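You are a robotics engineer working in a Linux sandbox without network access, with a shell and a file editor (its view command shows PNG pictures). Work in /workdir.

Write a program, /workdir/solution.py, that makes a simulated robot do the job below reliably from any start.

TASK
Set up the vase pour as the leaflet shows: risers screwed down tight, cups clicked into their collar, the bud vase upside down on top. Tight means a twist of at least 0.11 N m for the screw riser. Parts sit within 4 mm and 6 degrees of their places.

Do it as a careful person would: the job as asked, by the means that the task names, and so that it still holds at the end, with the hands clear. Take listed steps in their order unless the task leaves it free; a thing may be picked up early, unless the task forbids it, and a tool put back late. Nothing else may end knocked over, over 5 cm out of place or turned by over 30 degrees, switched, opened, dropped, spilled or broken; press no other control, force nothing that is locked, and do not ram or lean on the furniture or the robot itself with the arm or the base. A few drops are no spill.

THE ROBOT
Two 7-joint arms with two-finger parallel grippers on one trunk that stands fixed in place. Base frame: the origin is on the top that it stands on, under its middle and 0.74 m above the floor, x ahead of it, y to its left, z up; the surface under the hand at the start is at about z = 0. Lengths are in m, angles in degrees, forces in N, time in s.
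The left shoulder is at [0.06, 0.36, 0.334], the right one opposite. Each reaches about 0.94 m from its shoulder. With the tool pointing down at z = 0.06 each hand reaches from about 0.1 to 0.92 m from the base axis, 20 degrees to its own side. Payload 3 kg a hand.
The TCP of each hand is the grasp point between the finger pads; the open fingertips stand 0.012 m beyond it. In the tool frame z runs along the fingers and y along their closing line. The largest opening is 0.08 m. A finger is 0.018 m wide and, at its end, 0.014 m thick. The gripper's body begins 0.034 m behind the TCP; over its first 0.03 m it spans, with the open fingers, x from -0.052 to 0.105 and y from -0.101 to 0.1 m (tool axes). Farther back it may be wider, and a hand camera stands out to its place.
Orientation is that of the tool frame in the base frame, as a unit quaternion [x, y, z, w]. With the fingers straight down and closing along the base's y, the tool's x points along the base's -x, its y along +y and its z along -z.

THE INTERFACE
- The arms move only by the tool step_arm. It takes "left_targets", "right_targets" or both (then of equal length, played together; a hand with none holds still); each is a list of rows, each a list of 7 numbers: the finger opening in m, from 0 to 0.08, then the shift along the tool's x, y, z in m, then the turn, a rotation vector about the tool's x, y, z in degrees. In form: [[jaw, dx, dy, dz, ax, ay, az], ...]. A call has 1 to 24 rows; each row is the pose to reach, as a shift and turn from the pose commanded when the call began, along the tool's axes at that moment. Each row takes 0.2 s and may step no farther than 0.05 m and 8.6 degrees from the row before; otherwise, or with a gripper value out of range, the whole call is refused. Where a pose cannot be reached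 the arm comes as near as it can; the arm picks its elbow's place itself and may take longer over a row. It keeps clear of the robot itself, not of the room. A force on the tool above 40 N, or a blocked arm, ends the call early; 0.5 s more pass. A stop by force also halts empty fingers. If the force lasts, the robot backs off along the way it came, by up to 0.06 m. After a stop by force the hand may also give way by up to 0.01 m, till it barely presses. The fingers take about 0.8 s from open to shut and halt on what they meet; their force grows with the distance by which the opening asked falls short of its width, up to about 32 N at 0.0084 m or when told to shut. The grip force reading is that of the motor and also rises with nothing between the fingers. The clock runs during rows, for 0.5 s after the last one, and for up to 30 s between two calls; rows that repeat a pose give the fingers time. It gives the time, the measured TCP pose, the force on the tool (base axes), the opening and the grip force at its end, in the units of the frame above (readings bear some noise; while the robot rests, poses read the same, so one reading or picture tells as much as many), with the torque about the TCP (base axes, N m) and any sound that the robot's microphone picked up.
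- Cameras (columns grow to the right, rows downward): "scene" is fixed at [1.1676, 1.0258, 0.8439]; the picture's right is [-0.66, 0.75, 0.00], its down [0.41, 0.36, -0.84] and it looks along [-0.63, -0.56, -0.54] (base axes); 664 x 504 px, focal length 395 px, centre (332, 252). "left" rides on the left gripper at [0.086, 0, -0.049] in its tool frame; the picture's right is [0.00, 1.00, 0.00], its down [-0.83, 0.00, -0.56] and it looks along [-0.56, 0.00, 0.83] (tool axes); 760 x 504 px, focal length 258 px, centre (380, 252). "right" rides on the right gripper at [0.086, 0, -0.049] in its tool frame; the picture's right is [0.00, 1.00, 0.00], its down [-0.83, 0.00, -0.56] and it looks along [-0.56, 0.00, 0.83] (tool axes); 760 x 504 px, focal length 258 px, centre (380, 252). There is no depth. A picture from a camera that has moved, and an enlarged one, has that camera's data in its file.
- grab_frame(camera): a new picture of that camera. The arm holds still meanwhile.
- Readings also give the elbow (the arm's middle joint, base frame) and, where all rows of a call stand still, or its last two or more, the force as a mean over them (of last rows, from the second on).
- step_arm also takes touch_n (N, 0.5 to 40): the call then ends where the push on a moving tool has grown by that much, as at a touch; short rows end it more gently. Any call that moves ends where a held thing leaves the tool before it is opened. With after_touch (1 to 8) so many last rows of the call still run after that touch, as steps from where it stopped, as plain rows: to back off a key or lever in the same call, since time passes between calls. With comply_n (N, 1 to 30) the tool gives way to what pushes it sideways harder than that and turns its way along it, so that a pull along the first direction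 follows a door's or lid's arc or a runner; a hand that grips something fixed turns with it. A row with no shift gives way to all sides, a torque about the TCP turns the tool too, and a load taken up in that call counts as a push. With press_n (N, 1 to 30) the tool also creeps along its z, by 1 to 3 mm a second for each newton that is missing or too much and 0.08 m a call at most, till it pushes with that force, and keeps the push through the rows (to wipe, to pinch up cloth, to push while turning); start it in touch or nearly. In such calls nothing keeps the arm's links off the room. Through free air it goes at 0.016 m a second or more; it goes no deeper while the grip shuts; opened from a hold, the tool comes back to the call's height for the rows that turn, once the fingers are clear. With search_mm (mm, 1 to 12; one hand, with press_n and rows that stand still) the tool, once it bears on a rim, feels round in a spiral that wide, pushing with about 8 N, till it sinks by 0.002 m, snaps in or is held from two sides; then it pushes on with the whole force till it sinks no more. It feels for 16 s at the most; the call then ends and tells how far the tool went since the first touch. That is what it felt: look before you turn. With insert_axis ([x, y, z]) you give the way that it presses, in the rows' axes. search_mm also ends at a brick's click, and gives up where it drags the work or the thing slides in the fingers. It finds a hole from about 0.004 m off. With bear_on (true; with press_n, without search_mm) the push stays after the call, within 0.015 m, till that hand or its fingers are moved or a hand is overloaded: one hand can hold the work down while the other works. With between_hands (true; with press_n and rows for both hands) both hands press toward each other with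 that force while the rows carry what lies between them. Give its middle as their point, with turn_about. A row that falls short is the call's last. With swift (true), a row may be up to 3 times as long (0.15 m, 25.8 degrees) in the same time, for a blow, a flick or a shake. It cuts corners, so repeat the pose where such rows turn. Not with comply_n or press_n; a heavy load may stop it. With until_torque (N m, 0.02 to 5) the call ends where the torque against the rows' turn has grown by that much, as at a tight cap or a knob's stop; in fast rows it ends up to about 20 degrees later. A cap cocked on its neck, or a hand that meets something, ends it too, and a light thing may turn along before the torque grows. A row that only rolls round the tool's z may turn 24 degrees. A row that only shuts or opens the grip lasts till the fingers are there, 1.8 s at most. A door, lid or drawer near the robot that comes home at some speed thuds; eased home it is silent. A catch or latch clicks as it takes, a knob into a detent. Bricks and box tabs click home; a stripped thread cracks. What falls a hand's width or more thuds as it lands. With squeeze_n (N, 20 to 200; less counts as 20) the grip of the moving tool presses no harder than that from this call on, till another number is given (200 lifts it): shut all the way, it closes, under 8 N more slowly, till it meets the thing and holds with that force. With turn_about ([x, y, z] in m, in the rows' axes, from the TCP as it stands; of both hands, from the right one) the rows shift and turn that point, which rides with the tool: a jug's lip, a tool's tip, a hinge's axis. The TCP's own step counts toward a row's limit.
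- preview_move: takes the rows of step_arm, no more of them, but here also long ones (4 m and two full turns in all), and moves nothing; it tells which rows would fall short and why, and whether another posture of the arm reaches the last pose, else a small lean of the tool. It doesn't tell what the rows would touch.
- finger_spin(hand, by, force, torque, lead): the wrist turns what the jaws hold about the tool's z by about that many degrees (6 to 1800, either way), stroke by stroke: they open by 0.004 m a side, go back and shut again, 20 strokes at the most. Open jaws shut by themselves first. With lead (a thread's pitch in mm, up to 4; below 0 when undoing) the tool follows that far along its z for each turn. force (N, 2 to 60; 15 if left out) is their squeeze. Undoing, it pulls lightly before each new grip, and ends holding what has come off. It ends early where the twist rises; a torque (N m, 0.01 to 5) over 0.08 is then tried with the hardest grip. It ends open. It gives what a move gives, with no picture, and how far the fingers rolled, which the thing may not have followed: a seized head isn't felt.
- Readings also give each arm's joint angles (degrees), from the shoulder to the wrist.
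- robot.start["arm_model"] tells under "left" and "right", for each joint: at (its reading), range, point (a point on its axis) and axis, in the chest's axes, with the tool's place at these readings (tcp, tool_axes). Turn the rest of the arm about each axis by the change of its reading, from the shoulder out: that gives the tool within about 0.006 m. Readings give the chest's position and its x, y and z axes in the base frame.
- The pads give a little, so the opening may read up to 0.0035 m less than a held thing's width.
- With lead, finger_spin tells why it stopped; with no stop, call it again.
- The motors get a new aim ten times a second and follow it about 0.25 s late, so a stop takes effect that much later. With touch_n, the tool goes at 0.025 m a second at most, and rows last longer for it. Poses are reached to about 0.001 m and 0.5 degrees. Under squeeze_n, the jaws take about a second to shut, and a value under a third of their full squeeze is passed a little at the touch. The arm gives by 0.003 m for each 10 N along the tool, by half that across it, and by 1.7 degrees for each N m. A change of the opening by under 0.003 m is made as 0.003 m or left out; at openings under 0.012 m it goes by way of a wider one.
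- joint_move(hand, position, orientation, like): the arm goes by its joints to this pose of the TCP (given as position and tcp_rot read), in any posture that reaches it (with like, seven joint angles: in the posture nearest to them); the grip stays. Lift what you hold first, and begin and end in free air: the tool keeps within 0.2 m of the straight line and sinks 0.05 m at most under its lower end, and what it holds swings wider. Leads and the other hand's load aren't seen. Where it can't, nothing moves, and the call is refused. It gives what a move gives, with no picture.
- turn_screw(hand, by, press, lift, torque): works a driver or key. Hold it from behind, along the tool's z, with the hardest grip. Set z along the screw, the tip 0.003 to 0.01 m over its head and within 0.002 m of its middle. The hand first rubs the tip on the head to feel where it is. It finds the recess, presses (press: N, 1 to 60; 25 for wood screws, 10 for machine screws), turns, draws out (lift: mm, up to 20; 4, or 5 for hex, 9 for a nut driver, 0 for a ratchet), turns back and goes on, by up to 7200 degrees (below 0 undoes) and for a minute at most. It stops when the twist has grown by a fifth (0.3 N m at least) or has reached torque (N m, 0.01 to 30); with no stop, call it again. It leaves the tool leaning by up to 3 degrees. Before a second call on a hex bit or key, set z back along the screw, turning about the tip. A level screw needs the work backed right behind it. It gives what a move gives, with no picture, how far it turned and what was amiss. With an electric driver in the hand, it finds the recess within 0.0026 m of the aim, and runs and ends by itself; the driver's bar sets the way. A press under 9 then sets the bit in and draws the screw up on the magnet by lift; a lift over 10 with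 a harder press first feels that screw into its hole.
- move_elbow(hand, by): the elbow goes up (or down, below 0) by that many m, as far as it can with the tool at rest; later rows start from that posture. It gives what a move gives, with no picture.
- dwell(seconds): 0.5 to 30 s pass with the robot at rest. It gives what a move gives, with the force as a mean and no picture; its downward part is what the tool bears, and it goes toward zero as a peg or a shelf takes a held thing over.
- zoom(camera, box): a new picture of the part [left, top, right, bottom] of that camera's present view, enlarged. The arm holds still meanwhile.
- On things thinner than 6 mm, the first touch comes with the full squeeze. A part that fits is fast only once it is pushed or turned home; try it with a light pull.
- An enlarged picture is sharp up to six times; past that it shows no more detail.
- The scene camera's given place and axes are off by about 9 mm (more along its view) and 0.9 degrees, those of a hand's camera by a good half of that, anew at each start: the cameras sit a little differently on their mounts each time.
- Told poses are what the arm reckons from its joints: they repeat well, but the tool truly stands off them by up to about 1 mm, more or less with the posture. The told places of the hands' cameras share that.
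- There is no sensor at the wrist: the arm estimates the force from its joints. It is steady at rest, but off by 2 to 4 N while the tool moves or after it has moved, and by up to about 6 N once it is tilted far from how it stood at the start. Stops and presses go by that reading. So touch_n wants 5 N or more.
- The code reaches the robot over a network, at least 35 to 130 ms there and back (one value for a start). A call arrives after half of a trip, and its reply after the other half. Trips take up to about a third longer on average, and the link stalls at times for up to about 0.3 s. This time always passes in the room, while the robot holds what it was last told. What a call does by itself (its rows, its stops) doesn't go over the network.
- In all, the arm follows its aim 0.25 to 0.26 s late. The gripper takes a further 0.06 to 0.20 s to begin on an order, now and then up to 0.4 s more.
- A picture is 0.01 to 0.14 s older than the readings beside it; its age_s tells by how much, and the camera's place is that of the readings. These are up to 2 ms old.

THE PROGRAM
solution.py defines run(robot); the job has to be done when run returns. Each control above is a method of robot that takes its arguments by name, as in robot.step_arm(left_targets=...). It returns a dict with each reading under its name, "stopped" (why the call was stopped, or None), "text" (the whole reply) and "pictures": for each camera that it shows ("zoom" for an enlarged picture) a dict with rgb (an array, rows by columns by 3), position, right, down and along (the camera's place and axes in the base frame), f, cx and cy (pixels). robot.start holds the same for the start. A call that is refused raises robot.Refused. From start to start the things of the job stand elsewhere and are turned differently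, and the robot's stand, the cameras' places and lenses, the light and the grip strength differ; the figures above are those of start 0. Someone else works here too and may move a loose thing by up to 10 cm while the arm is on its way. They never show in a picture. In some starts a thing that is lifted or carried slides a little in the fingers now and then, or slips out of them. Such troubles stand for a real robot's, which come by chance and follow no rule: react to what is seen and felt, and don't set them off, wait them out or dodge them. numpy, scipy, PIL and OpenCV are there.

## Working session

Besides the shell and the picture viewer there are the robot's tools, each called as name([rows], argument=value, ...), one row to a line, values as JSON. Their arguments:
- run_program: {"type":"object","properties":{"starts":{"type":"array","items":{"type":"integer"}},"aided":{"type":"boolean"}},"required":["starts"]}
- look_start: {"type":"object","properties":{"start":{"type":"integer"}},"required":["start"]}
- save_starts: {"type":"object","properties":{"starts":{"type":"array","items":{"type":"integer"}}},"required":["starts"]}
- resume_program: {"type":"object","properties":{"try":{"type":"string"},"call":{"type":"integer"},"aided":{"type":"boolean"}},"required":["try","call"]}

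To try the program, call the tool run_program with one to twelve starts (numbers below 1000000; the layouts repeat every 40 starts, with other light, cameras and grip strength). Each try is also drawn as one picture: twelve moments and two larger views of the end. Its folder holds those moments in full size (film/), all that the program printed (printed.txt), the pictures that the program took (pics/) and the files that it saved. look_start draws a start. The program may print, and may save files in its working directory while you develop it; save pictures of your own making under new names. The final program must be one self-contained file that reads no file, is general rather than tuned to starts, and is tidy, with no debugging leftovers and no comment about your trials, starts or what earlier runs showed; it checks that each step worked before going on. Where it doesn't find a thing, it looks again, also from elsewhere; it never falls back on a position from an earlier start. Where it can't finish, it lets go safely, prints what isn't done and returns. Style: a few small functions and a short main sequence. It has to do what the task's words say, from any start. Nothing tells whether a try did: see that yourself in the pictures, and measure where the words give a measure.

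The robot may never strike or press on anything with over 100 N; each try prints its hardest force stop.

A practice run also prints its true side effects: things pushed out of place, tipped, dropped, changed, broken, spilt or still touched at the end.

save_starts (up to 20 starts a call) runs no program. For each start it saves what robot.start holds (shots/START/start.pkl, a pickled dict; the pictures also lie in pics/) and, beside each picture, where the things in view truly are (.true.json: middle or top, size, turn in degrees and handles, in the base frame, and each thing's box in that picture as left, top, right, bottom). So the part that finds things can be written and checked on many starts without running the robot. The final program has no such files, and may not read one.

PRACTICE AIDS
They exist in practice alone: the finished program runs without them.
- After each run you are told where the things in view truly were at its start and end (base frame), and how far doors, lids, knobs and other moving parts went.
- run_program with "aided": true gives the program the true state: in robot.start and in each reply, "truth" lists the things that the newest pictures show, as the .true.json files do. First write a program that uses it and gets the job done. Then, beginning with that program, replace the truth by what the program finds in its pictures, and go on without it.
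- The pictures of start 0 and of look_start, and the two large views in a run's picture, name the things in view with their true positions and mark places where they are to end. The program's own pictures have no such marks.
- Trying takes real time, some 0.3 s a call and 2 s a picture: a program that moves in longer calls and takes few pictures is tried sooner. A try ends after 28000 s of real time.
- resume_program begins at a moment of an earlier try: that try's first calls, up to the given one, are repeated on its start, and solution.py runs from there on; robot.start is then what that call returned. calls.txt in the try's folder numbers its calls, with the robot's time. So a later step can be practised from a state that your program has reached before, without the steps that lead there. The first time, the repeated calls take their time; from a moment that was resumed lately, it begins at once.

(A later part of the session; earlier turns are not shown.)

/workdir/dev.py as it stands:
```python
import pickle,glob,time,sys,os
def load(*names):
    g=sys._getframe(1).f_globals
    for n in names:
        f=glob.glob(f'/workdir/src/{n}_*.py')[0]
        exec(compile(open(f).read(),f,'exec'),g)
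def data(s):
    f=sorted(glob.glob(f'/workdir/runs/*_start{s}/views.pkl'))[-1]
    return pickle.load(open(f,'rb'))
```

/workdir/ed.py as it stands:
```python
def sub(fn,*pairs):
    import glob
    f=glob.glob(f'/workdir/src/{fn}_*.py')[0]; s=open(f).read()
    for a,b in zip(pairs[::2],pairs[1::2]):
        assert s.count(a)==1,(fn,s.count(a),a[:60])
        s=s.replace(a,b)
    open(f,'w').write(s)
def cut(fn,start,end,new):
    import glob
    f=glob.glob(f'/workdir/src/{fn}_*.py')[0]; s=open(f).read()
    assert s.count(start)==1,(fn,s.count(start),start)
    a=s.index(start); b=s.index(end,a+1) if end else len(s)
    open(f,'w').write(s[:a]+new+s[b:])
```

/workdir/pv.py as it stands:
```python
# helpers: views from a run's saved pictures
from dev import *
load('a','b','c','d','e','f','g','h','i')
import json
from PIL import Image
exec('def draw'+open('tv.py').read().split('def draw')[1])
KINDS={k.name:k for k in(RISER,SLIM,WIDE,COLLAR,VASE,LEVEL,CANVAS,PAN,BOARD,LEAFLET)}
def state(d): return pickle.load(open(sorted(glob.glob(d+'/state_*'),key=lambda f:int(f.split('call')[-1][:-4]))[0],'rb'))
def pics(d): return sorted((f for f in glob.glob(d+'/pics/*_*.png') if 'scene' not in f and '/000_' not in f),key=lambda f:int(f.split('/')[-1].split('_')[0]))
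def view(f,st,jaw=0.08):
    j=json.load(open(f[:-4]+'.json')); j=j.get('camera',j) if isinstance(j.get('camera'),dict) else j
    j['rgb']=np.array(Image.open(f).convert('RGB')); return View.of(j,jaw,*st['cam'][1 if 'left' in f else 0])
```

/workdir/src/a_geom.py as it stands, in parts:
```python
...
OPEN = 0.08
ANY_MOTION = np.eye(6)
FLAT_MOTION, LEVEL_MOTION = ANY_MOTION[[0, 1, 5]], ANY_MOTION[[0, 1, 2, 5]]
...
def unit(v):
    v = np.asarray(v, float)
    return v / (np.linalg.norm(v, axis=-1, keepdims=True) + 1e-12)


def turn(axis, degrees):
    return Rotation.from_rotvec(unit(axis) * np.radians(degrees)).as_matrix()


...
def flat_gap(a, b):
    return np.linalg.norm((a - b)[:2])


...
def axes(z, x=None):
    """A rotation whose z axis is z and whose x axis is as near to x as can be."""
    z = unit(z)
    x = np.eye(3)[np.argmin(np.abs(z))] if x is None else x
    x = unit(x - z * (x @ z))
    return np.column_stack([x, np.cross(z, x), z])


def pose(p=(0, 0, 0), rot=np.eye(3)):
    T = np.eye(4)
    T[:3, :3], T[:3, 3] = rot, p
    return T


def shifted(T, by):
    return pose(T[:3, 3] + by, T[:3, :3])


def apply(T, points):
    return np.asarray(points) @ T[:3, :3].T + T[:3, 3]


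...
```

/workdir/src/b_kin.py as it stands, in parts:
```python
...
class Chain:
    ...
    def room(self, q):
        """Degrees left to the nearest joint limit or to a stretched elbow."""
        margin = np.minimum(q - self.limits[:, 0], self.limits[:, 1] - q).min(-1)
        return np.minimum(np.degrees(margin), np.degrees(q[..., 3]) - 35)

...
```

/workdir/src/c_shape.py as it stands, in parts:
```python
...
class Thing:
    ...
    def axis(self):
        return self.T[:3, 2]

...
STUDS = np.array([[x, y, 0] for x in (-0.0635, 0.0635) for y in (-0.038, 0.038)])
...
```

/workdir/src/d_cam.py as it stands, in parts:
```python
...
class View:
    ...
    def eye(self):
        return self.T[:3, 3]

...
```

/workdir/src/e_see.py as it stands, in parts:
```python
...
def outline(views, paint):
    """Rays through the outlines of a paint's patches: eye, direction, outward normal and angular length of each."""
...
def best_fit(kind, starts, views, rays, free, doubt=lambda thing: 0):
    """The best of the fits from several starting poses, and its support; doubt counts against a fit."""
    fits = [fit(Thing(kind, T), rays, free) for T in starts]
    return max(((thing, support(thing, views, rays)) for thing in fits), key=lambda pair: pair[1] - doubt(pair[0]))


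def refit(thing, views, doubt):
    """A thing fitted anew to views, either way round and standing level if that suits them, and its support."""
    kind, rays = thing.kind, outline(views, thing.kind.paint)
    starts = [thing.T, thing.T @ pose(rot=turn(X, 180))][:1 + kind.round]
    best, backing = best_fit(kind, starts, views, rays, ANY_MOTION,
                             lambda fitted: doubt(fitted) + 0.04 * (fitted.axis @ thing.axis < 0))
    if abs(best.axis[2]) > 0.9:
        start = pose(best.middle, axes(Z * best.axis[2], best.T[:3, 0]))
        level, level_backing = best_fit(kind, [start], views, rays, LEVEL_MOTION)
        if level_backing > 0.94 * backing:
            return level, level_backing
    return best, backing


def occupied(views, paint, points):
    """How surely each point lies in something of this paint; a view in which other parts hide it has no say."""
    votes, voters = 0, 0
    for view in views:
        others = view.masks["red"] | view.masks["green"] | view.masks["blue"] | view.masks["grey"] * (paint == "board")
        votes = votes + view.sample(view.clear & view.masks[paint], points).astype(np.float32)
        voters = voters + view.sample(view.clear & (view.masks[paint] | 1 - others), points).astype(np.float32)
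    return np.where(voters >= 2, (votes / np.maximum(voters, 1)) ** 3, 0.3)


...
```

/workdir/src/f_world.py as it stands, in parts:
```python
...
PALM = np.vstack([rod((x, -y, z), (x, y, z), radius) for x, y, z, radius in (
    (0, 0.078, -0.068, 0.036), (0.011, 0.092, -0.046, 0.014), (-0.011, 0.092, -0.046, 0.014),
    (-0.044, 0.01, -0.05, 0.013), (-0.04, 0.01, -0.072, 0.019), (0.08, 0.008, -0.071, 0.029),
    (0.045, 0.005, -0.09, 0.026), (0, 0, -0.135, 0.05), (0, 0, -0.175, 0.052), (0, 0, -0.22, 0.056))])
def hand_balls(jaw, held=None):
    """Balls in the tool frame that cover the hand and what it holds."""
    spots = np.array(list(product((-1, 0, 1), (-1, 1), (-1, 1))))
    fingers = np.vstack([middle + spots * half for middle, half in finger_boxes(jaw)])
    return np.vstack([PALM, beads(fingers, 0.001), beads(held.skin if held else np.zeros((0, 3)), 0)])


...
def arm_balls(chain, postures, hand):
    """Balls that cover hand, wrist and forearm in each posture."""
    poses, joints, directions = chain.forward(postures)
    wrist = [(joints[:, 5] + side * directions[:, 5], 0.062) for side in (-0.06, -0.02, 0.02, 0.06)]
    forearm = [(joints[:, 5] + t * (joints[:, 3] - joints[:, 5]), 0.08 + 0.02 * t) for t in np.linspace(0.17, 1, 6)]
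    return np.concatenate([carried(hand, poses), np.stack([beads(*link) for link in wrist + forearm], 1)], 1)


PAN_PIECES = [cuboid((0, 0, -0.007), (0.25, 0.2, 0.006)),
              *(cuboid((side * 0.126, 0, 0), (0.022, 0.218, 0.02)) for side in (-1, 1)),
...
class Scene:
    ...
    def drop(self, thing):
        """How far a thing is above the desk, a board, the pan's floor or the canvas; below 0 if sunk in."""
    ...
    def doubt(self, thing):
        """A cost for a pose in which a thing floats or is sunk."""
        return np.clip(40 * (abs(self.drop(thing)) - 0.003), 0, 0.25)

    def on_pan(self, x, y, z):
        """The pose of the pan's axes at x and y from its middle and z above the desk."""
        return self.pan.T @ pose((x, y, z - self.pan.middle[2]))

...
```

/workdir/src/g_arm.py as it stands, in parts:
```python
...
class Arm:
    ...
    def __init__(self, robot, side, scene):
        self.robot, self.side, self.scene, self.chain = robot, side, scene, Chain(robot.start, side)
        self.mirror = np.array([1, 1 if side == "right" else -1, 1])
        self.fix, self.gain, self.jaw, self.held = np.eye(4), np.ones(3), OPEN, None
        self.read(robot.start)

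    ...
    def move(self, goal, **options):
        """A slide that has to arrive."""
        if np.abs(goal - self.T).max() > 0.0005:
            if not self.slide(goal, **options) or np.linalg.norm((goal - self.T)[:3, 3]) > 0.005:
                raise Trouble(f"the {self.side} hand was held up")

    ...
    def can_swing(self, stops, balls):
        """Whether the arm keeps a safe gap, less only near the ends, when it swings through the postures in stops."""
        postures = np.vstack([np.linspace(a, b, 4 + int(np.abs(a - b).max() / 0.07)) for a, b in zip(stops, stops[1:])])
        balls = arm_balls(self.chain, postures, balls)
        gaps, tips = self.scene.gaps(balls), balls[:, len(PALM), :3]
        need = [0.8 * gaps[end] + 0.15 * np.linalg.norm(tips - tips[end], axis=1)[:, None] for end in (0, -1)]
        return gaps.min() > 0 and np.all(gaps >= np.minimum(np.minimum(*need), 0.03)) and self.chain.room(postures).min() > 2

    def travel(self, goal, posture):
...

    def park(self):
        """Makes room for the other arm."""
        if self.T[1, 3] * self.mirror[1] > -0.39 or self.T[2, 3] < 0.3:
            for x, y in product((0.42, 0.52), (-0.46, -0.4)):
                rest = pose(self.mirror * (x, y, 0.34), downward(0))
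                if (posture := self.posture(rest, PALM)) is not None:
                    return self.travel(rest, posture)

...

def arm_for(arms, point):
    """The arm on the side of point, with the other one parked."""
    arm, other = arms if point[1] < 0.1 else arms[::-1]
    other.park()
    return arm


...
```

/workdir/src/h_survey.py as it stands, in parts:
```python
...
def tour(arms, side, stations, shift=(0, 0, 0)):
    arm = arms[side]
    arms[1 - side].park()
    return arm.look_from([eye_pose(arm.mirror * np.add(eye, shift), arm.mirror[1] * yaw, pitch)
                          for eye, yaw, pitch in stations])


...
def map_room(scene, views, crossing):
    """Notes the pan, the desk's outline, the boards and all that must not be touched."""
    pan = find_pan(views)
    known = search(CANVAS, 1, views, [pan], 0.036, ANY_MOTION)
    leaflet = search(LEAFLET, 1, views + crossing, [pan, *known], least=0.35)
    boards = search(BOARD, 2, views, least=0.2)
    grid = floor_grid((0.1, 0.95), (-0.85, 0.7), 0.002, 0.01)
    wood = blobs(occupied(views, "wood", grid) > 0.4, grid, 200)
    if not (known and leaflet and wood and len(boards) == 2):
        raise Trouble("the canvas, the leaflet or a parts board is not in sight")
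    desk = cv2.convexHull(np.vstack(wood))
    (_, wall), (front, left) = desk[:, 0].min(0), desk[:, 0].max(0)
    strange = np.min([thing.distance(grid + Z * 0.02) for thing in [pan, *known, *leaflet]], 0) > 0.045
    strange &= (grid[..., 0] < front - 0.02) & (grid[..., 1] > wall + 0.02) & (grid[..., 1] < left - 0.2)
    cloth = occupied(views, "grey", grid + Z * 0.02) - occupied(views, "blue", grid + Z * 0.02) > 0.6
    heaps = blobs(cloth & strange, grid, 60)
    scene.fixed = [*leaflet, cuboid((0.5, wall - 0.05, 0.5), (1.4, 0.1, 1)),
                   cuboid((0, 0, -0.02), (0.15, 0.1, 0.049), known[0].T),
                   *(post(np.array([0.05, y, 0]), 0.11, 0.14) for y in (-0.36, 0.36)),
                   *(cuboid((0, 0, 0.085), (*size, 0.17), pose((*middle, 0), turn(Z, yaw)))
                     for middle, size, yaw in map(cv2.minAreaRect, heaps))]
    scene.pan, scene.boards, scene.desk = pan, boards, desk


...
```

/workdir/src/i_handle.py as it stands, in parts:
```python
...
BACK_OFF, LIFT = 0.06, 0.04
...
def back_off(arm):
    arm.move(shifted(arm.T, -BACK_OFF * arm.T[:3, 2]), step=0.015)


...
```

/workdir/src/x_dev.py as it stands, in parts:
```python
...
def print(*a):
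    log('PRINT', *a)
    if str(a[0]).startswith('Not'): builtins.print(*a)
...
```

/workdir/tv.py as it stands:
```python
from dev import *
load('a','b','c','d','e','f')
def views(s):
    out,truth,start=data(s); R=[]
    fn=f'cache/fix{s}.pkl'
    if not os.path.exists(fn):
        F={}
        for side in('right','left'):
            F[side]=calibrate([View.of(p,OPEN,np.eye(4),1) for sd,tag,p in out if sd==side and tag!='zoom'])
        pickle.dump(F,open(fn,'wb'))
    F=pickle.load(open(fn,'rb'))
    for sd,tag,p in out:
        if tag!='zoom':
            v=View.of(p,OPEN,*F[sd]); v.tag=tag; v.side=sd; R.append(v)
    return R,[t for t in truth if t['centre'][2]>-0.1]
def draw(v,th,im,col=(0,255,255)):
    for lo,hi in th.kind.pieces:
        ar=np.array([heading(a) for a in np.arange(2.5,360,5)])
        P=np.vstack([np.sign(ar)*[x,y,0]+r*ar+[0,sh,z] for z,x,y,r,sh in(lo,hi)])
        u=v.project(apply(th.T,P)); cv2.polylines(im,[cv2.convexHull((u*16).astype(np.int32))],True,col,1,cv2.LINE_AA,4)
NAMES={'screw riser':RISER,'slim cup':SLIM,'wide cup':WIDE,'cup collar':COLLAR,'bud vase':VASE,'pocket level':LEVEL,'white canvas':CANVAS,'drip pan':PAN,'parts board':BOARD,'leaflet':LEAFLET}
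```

View /workdir/m.png

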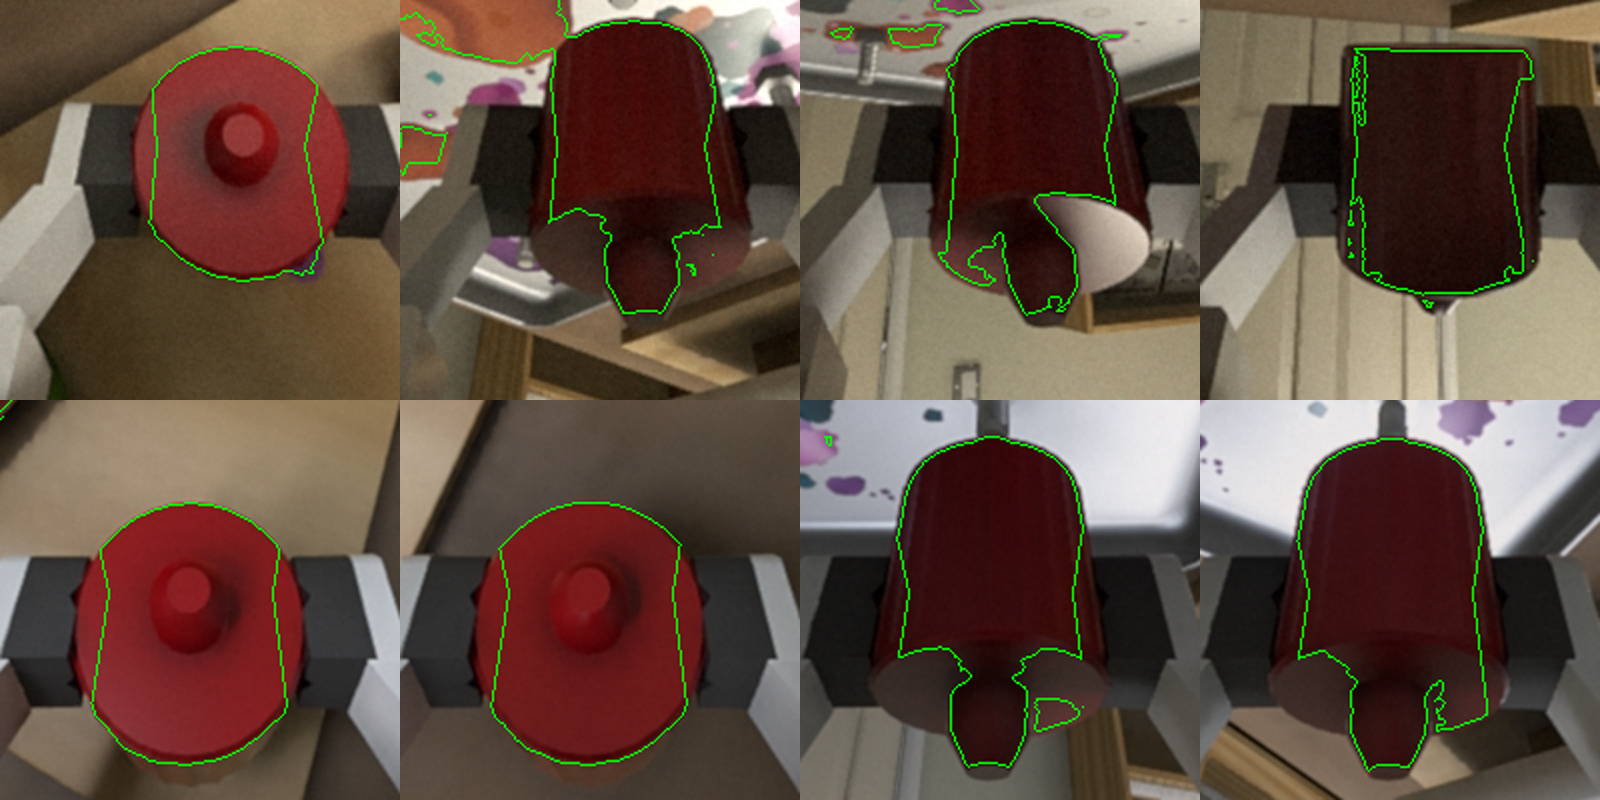

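```bash
cd /workdir && cat > t12.py <<'E'
from pv import *
st=state('runs/016_start14')
for n,T,h in st['fixed']: print(n,np.round(T[:3,3],3),np.round(h,3))
out,truth,start=data(14); print(truth[0]); print([t for t in truth if t['name']=='screw riser'][0]); print([t for t in truth if t['name']=='pocket level'][0])
E
python3 t12.py; grep -n "leant" runs/016_start14/log.txt | head -3 | cut -c1-400; grep -c crack runs/016_start0/log.txt; grep "^14[0-9]|" runs/016_start14/log.txt | grep joint | cut -c1-200; cat runs/016_start14/pics/$(ls runs/016_start14/pics | grep json | tail -1)
```

```text
leaflet [ 0.259 -0.138  0.132] [0.212 0.096 0.132]
obstacle [ 0.5  -0.73  0.5 ] [0.7  0.05 0.5 ]
obstacle [0.636 0.25  0.029] [0.075 0.05  0.024]
obstacle [ 0.05 -0.36  0.07] [0.11 0.11 0.07]
obstacle [0.05 0.36 0.07] [0.11 0.11 0.07]
obstacle [ 0.33  -0.57   0.085] [0.08  0.13  0.085]
{'name': 'drip pan', 'centre': [0.591, -0.036, 0.014], 'size': [0.27, 0.215, 0.028], 'yaw': 0.0, 'tilt': 0, 'foot_top_z': [0.0, 0.028]}
{'name': 'screw riser', 'centre': [0.625, -0.367, 0.026], 'size': [0.036, 0.034, 0.045], 'yaw': 176.0, 'tilt': 90, 'foot_top_z': [0.009, 0.043]}
{'name': 'pocket level', 'centre': [0.698, -0.222, 0.023], 'size': [0.1, 0.016, 0.028], 'yaw': 157.0, 'tilt': 0, 'foot_top_z': [0.009, 0.037]}
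147:148|229    step_arm  r [624.1 -539.3 112.5] w80.0 F[-0.7, 2.6, 0.5] Tz0.02 ['the right wrist leant on something, up to 35 N', 'stops so far: 1', 'stopped in row 4 (right hand): the arm was blocked (hand on something outside); the commanded pose is now the measured one']
149:149|230    step_arm  r [622.3 -537.2 114.4] w80.0 F[-0.6, 2.3, -0.6] Tz0.09 ['the right wrist leant on something, up to 29 N', 'stops so far: 2', 'stopped in row 2 (right hand): the arm was blocked; the commanded pose is now the measured one']
151:150|231    step_arm  r [619.5 -535.6 118.3] w80.0 F[-0.3, 2.0, -0.5] Tz0.12 ['the right wrist leant on something, up to 26 N', 'stops so far: 3', 'stopped in row 3 (right hand): the arm was blocked; the commanded pose is now the measured one']
0
{"position": [0.6063, -0.583, 0.0448], "right": [-0.8671, 0.4981, -0.0005], "down": [0.2035, 0.355, 0.9125], "along": [0.4547, 0.7911, -0.4091], "f": 258.5, "cx": 380.0, "cy": 252.0, "age_s": 0.036}
```

View /workdir/runs/016_start14/film.png

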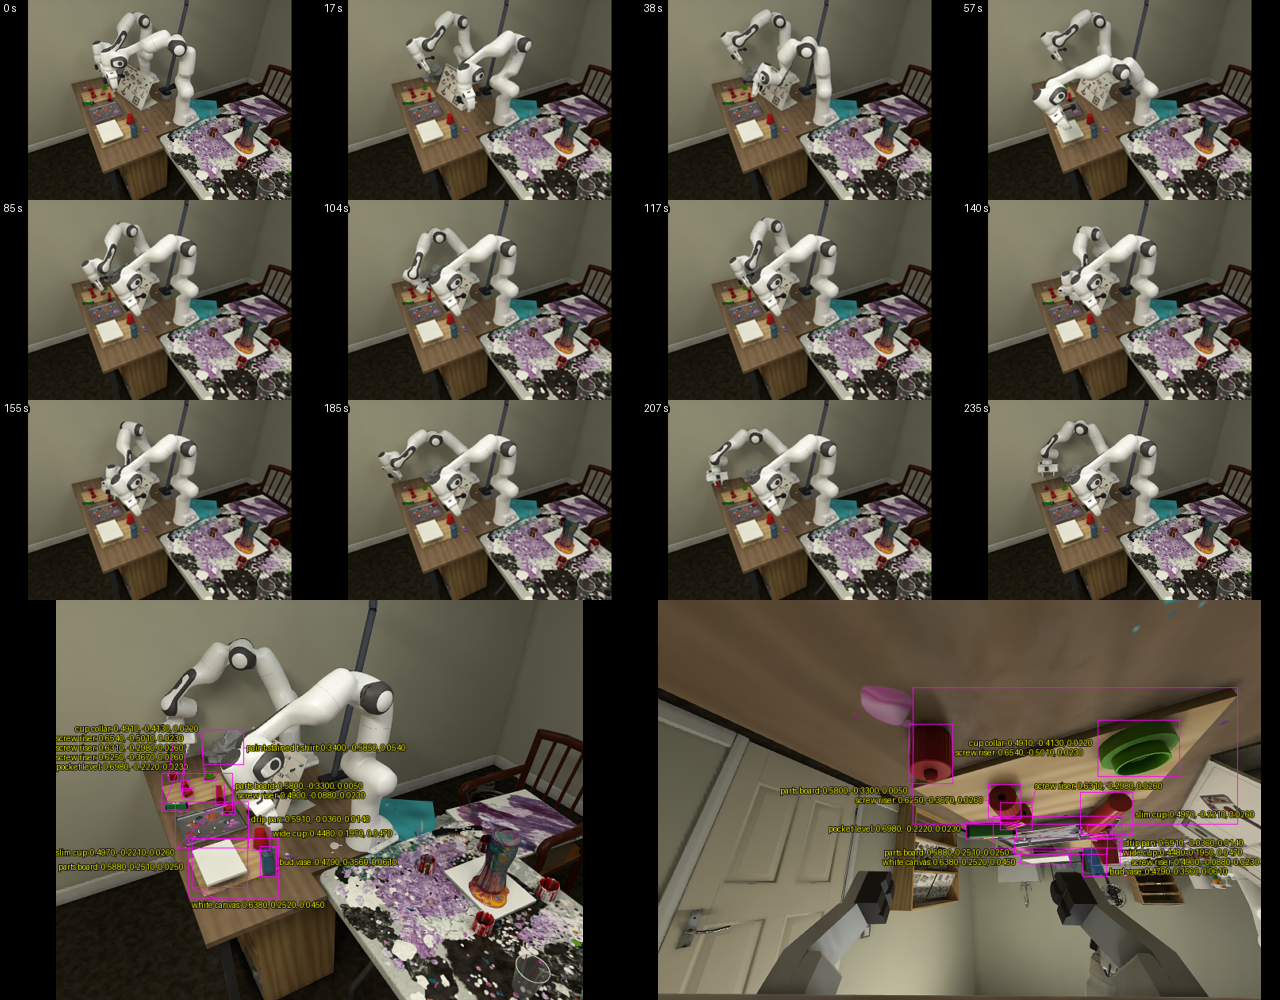

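```bash
cd /workdir && python3 - <<'E'
import json,glob
for s in range(20):
    T={}
    for f in glob.glob(f'shots/{s}/pics/*.true.json'):
        j=json.load(open(f)); j=j if isinstance(j,list) else j.get('things',j)
        for t in j: T[(t['name'],tuple(t['centre']))]=t
    r=lambda n:' '.join('%s'%t['tilt'] for (k,_),t in T.items() if k==n)
    g=lambda n:[ (t['centre'][:2],t['yaw']) for (k,_),t in T.items() if k==n]
    print(s,*('%s:%s'%(n.split()[0],r(n)) for n in('screw riser','pocket level','wide cup','cup collar','slim cup','bud vase')),g('drip pan'),g('white canvas'),sep=' | ')
E
```

```text
0 | screw:90 90 90 90 | pocket:0 | wide:0 | cup:0 | slim:89 | bud:88 | [([0.529, 0.01], -153.0)] | [([0.583, 0.303], 88.0)]
1 | screw:90 0 0 90 | pocket:0 | wide:0 | cup:19 | slim:89 | bud:0 | [([0.457, 0.027], -167.0)] | [([0.497, 0.344], 88.0)]
2 | screw:90 90 0 90 | pocket:0 | wide:0 | cup:0 | slim:0 | bud:0 | [([0.572, 0.057], 4.0)] | [([0.634, 0.35], 89.0)]
3 | screw:111 90 90 90 | pocket:0 | wide:0 | cup:0 | slim:89 | bud:88 | [([0.56, 0.06], 90.0)] | [([0.625, 0.354], 89.0)]
4 | screw:90 90 90 90 | pocket:0 | wide:0 | cup:0 | slim:89 | bud:0 | [([0.546, 0.072], 94.0)] | [([0.639, 0.385], 93.0)]
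5 | screw:74 90 90 90 | pocket:0 | wide:0 | cup:0 | slim:89 | bud:0 | [([0.547, -0.01], -15.0)] | [([0.585, 0.31], 91.0)]
6 | screw:90 90 90 90 | pocket:0 | wide:0 | cup:0 | slim:89 | bud:88 | [([0.571, -0.049], -6.0)] | [([0.646, 0.263], 100.0)]
7 | screw:90 90 90 90 | pocket:0 | wide:0 | cup:0 | slim:89 | bud:0 | [([0.592, 0.062], -24.0)] | [([0.633, 0.35], 91.0)]
8 | screw:90 90 90 90 | pocket:0 | wide:0 | cup:0 | slim:89 | bud:0 | [([0.571, 0.059], 4.0)] | [([0.648, 0.325], 80.0)]
9 | screw:0 90 90 112 | pocket:0 | wide:9 | cup:19 | slim:89 | bud:0 | [([0.596, 0.05], -5.0)] | [([0.635, 0.353], 92.0)]
10 | screw:90 90 90 90 | pocket:0 | wide:0 | cup:0 | slim:79 | bud:0 | [([0.501, 0.023], -14.0)] | [([0.582, 0.31], 90.0)]
11 | screw:90 90 90 90 | pocket:0 | wide:0 | cup:0 | slim:89 | bud:0 | [([0.504, -0.054], 89.0)] | [([0.552, 0.257], 89.0)]
12 | screw:90 90 90 90 | pocket:0 | wide:0 | cup:0 | slim:0 | bud:0 | [([0.555, 0.02], 87.0)] | [([0.591, 0.313], 93.0)]
13 | screw:90 90 90 90 | pocket:0 | wide:0 | cup:0 | slim:89 | bud: | [([0.547, 0.037], -168.0)] | [([0.58, 0.3], 90.0)]
14 | screw:90 90 90 90 | pocket:0 | wide:0 | cup:0 | slim:89 | bud:0 | [([0.591, -0.036], 0.0)] | [([0.638, 0.252], 91.0)]
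15 | screw:90 90 90 90 | pocket:0 | wide:10 | cup:0 | slim:0 | bud:11 | [([0.555, -0.044], 91.0)] | [([0.647, 0.242], 89.0)]
16 | screw:90 90 90 90 | pocket:0 | wide:0 | cup:16 | slim:0 | bud:89 | [([0.579, -0.055], -9.0)] | [([0.651, 0.228], 94.0)]
17 | screw:90 90 90 90 | pocket:0 | wide:0 | cup:0 | slim:89 | bud:0 | [([0.508, 0.023], 94.0)] | [([0.586, 0.304], 89.0)]
18 | screw:90 90 90 73 | pocket:0 | wide:0 | cup:0 | slim:89 | bud:0 | [([0.556, 0.063], -80.0)] | [([0.641, 0.345], 87.0)]
19 | screw:90 90 90 90 | pocket:0 | wide:0 | cup:0 | slim:89 | bud:0 | [([0.496, -0.016], 93.0)] | [([0.53, 0.25], 90.0)]
```

```bash
cd /workdir && python3 - <<'E'
from ed import *
# world
sub('f','side * directions[:, 5], 0.062)','side * directions[:, 5], 0.07)',
'''    def on_pan(self, x, y, z):''','''    def on_pan(self, x, y, z):''')
sub('f','''        return np.clip(40 * (abs(self.drop(thing)) - 0.003), 0, 0.25)''',
'''        on_stud = self.pan and min(flat_gap(thing.middle, stud) for stud in apply(self.pan.T, STUDS)) < 0.006
        return 0.25 * (thing.axis[2] < 0.9) if on_stud else np.clip(40 * (abs(self.drop(thing)) - 0.003), 0, 0.25)''',
'''PAN_PIECES = [''','''def gap_between(a, b):
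    """For two sets of balls, or two equally long series of them, how far they stay apart."""
    apart = np.linalg.norm(a[..., :, None, :3] - b[..., None, :, :3], axis=-1)
    return (apart - a[..., :, None, 3] - b[..., None, :, 3]).min((-1, -2))


PAN_PIECES = [''')
sub('h','wall - 0.05, 0.5)','wall - 0.035, 0.5)')
# arm
sub('g','''        self.fix, self.gain, self.jaw, self.held = np.eye(4), np.ones(3), OPEN, None
''','''        self.fix, self.gain, self.jaw, self.held, self.other = np.eye(4), np.ones(3), OPEN, None, None
''',
'''        gaps, tips = self.scene.gaps(balls), balls[:, len(PALM), :3]
        need = [0.8 * gaps[end] + 0.15 * np.linalg.norm(tips - tips[end], axis=1)[:, None] for end in (0, -1)]
        return gaps.min() > 0 and np.all(gaps >= np.minimum(np.minimum(*need), 0.03)) and self.chain.room(postures).min() > 2
''','''        other = arm_balls(self.other.chain, self.other.q[None], PALM[::3])
        gaps, tips = np.column_stack([self.scene.gaps(balls), gap_between(balls, other)]), balls[:, len(PALM), :3]
        need = [gaps[end] - 0.2 * np.abs(gaps[end]) + 0.15 * np.linalg.norm(tips - tips[end], axis=1)[:, None] for end in (0, -1)]
        return np.all(gaps >= np.minimum(np.minimum(*need), 0.03)) and self.chain.room(postures).min() > 2
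''',
'''    def park(self):''','''    def retreat(self, shifts):
        """Moves by the first of the shifts that leaves room, or else by the one that leaves the most."""
        balls, options = hand_balls(self.jaw), []
        for shift in shifts:
            way = self.way(self.q, self.T, shift)
            if way is not None:
                options.append((min(self.scene.gaps(arm_balls(self.chain, way[1:], balls)).min(), 0), shift))
        if options:
            self.move(shifted(self.T, max(options, key=lambda option: option[0])[1]), step=0.015)

    def park(self):''',
'''def arm_for(arms, point):
    """The arm on the side of point, with the other one parked."""
    arm, other = arms if point[1] < 0.1 else arms[::-1]
    other.park()
    return arm
''','''def arm_for(arms, point):
    """The arm on the side of point, with the other one parked."""
    arm = arms[int(point[1] > 0.1)]
    arm.other.park()
    return arm
''')
sub('h','''    arms[1 - side].park()
''','''    arm.other.park()
''')
sub('i','''    arm.move(shifted(arm.T, -BACK_OFF * arm.T[:3, 2]), step=0.015)
''','''    arm.retreat([-BACK_OFF * arm.T[:3, 2], BACK_OFF * unit(Z - arm.T[:3, 2]), BACK_OFF * Z])
''')
# seeing
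cut('e','def refit(','def occupied(','''def refit(thing, views, doubt=None):
    """A thing fitted anew, standing level if that suits the views, and its support; in doubt also the other way round."""
    kind, rays = thing.kind, outline(views, thing.kind.paint)
    if doubt:
        best, backing = best_fit(kind, [thing.T, thing.T @ pose(rot=turn(X, 180))][:1 + kind.round], views, rays, ANY_MOTION,
                                 lambda fitted: doubt(fitted) + 0.04 * (fitted.axis @ thing.axis < 0))
    else:
        best, backing = best_fit(kind, [thing.T], views, rays, ANY_MOTION)
    if abs(best.axis[2]) > 0.9:
        start = pose(best.middle, axes(Z * best.axis[2], best.T[:3, 0]))
        level, level_backing = best_fit(kind, [start], views, rays, LEVEL_MOTION)
        if level_backing > 0.94 * backing:
            return level, level_backing
    return best, backing


''')
E
grep -n "locate(\|refit(" src/*.py
```

```text
src/e_see.py:70:def refit(thing, views, doubt=None):
src/h_survey.py:116:def locate(arm, thing, least=0.4):
src/h_survey.py:122:        seen, backing = refit(thing, views, scene.doubt)
src/i_handle.py:209:        tilt = 90 * round(angle(locate(arm, thing).axis, Z) / 90)
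src/i_handle.py:219:        tilt = angle(locate(arm, thing).axis, Z)
src/j_job.py:25:    locate(arm, scene.pan)
src/j_job.py:55:    locate(arm, riser)
```

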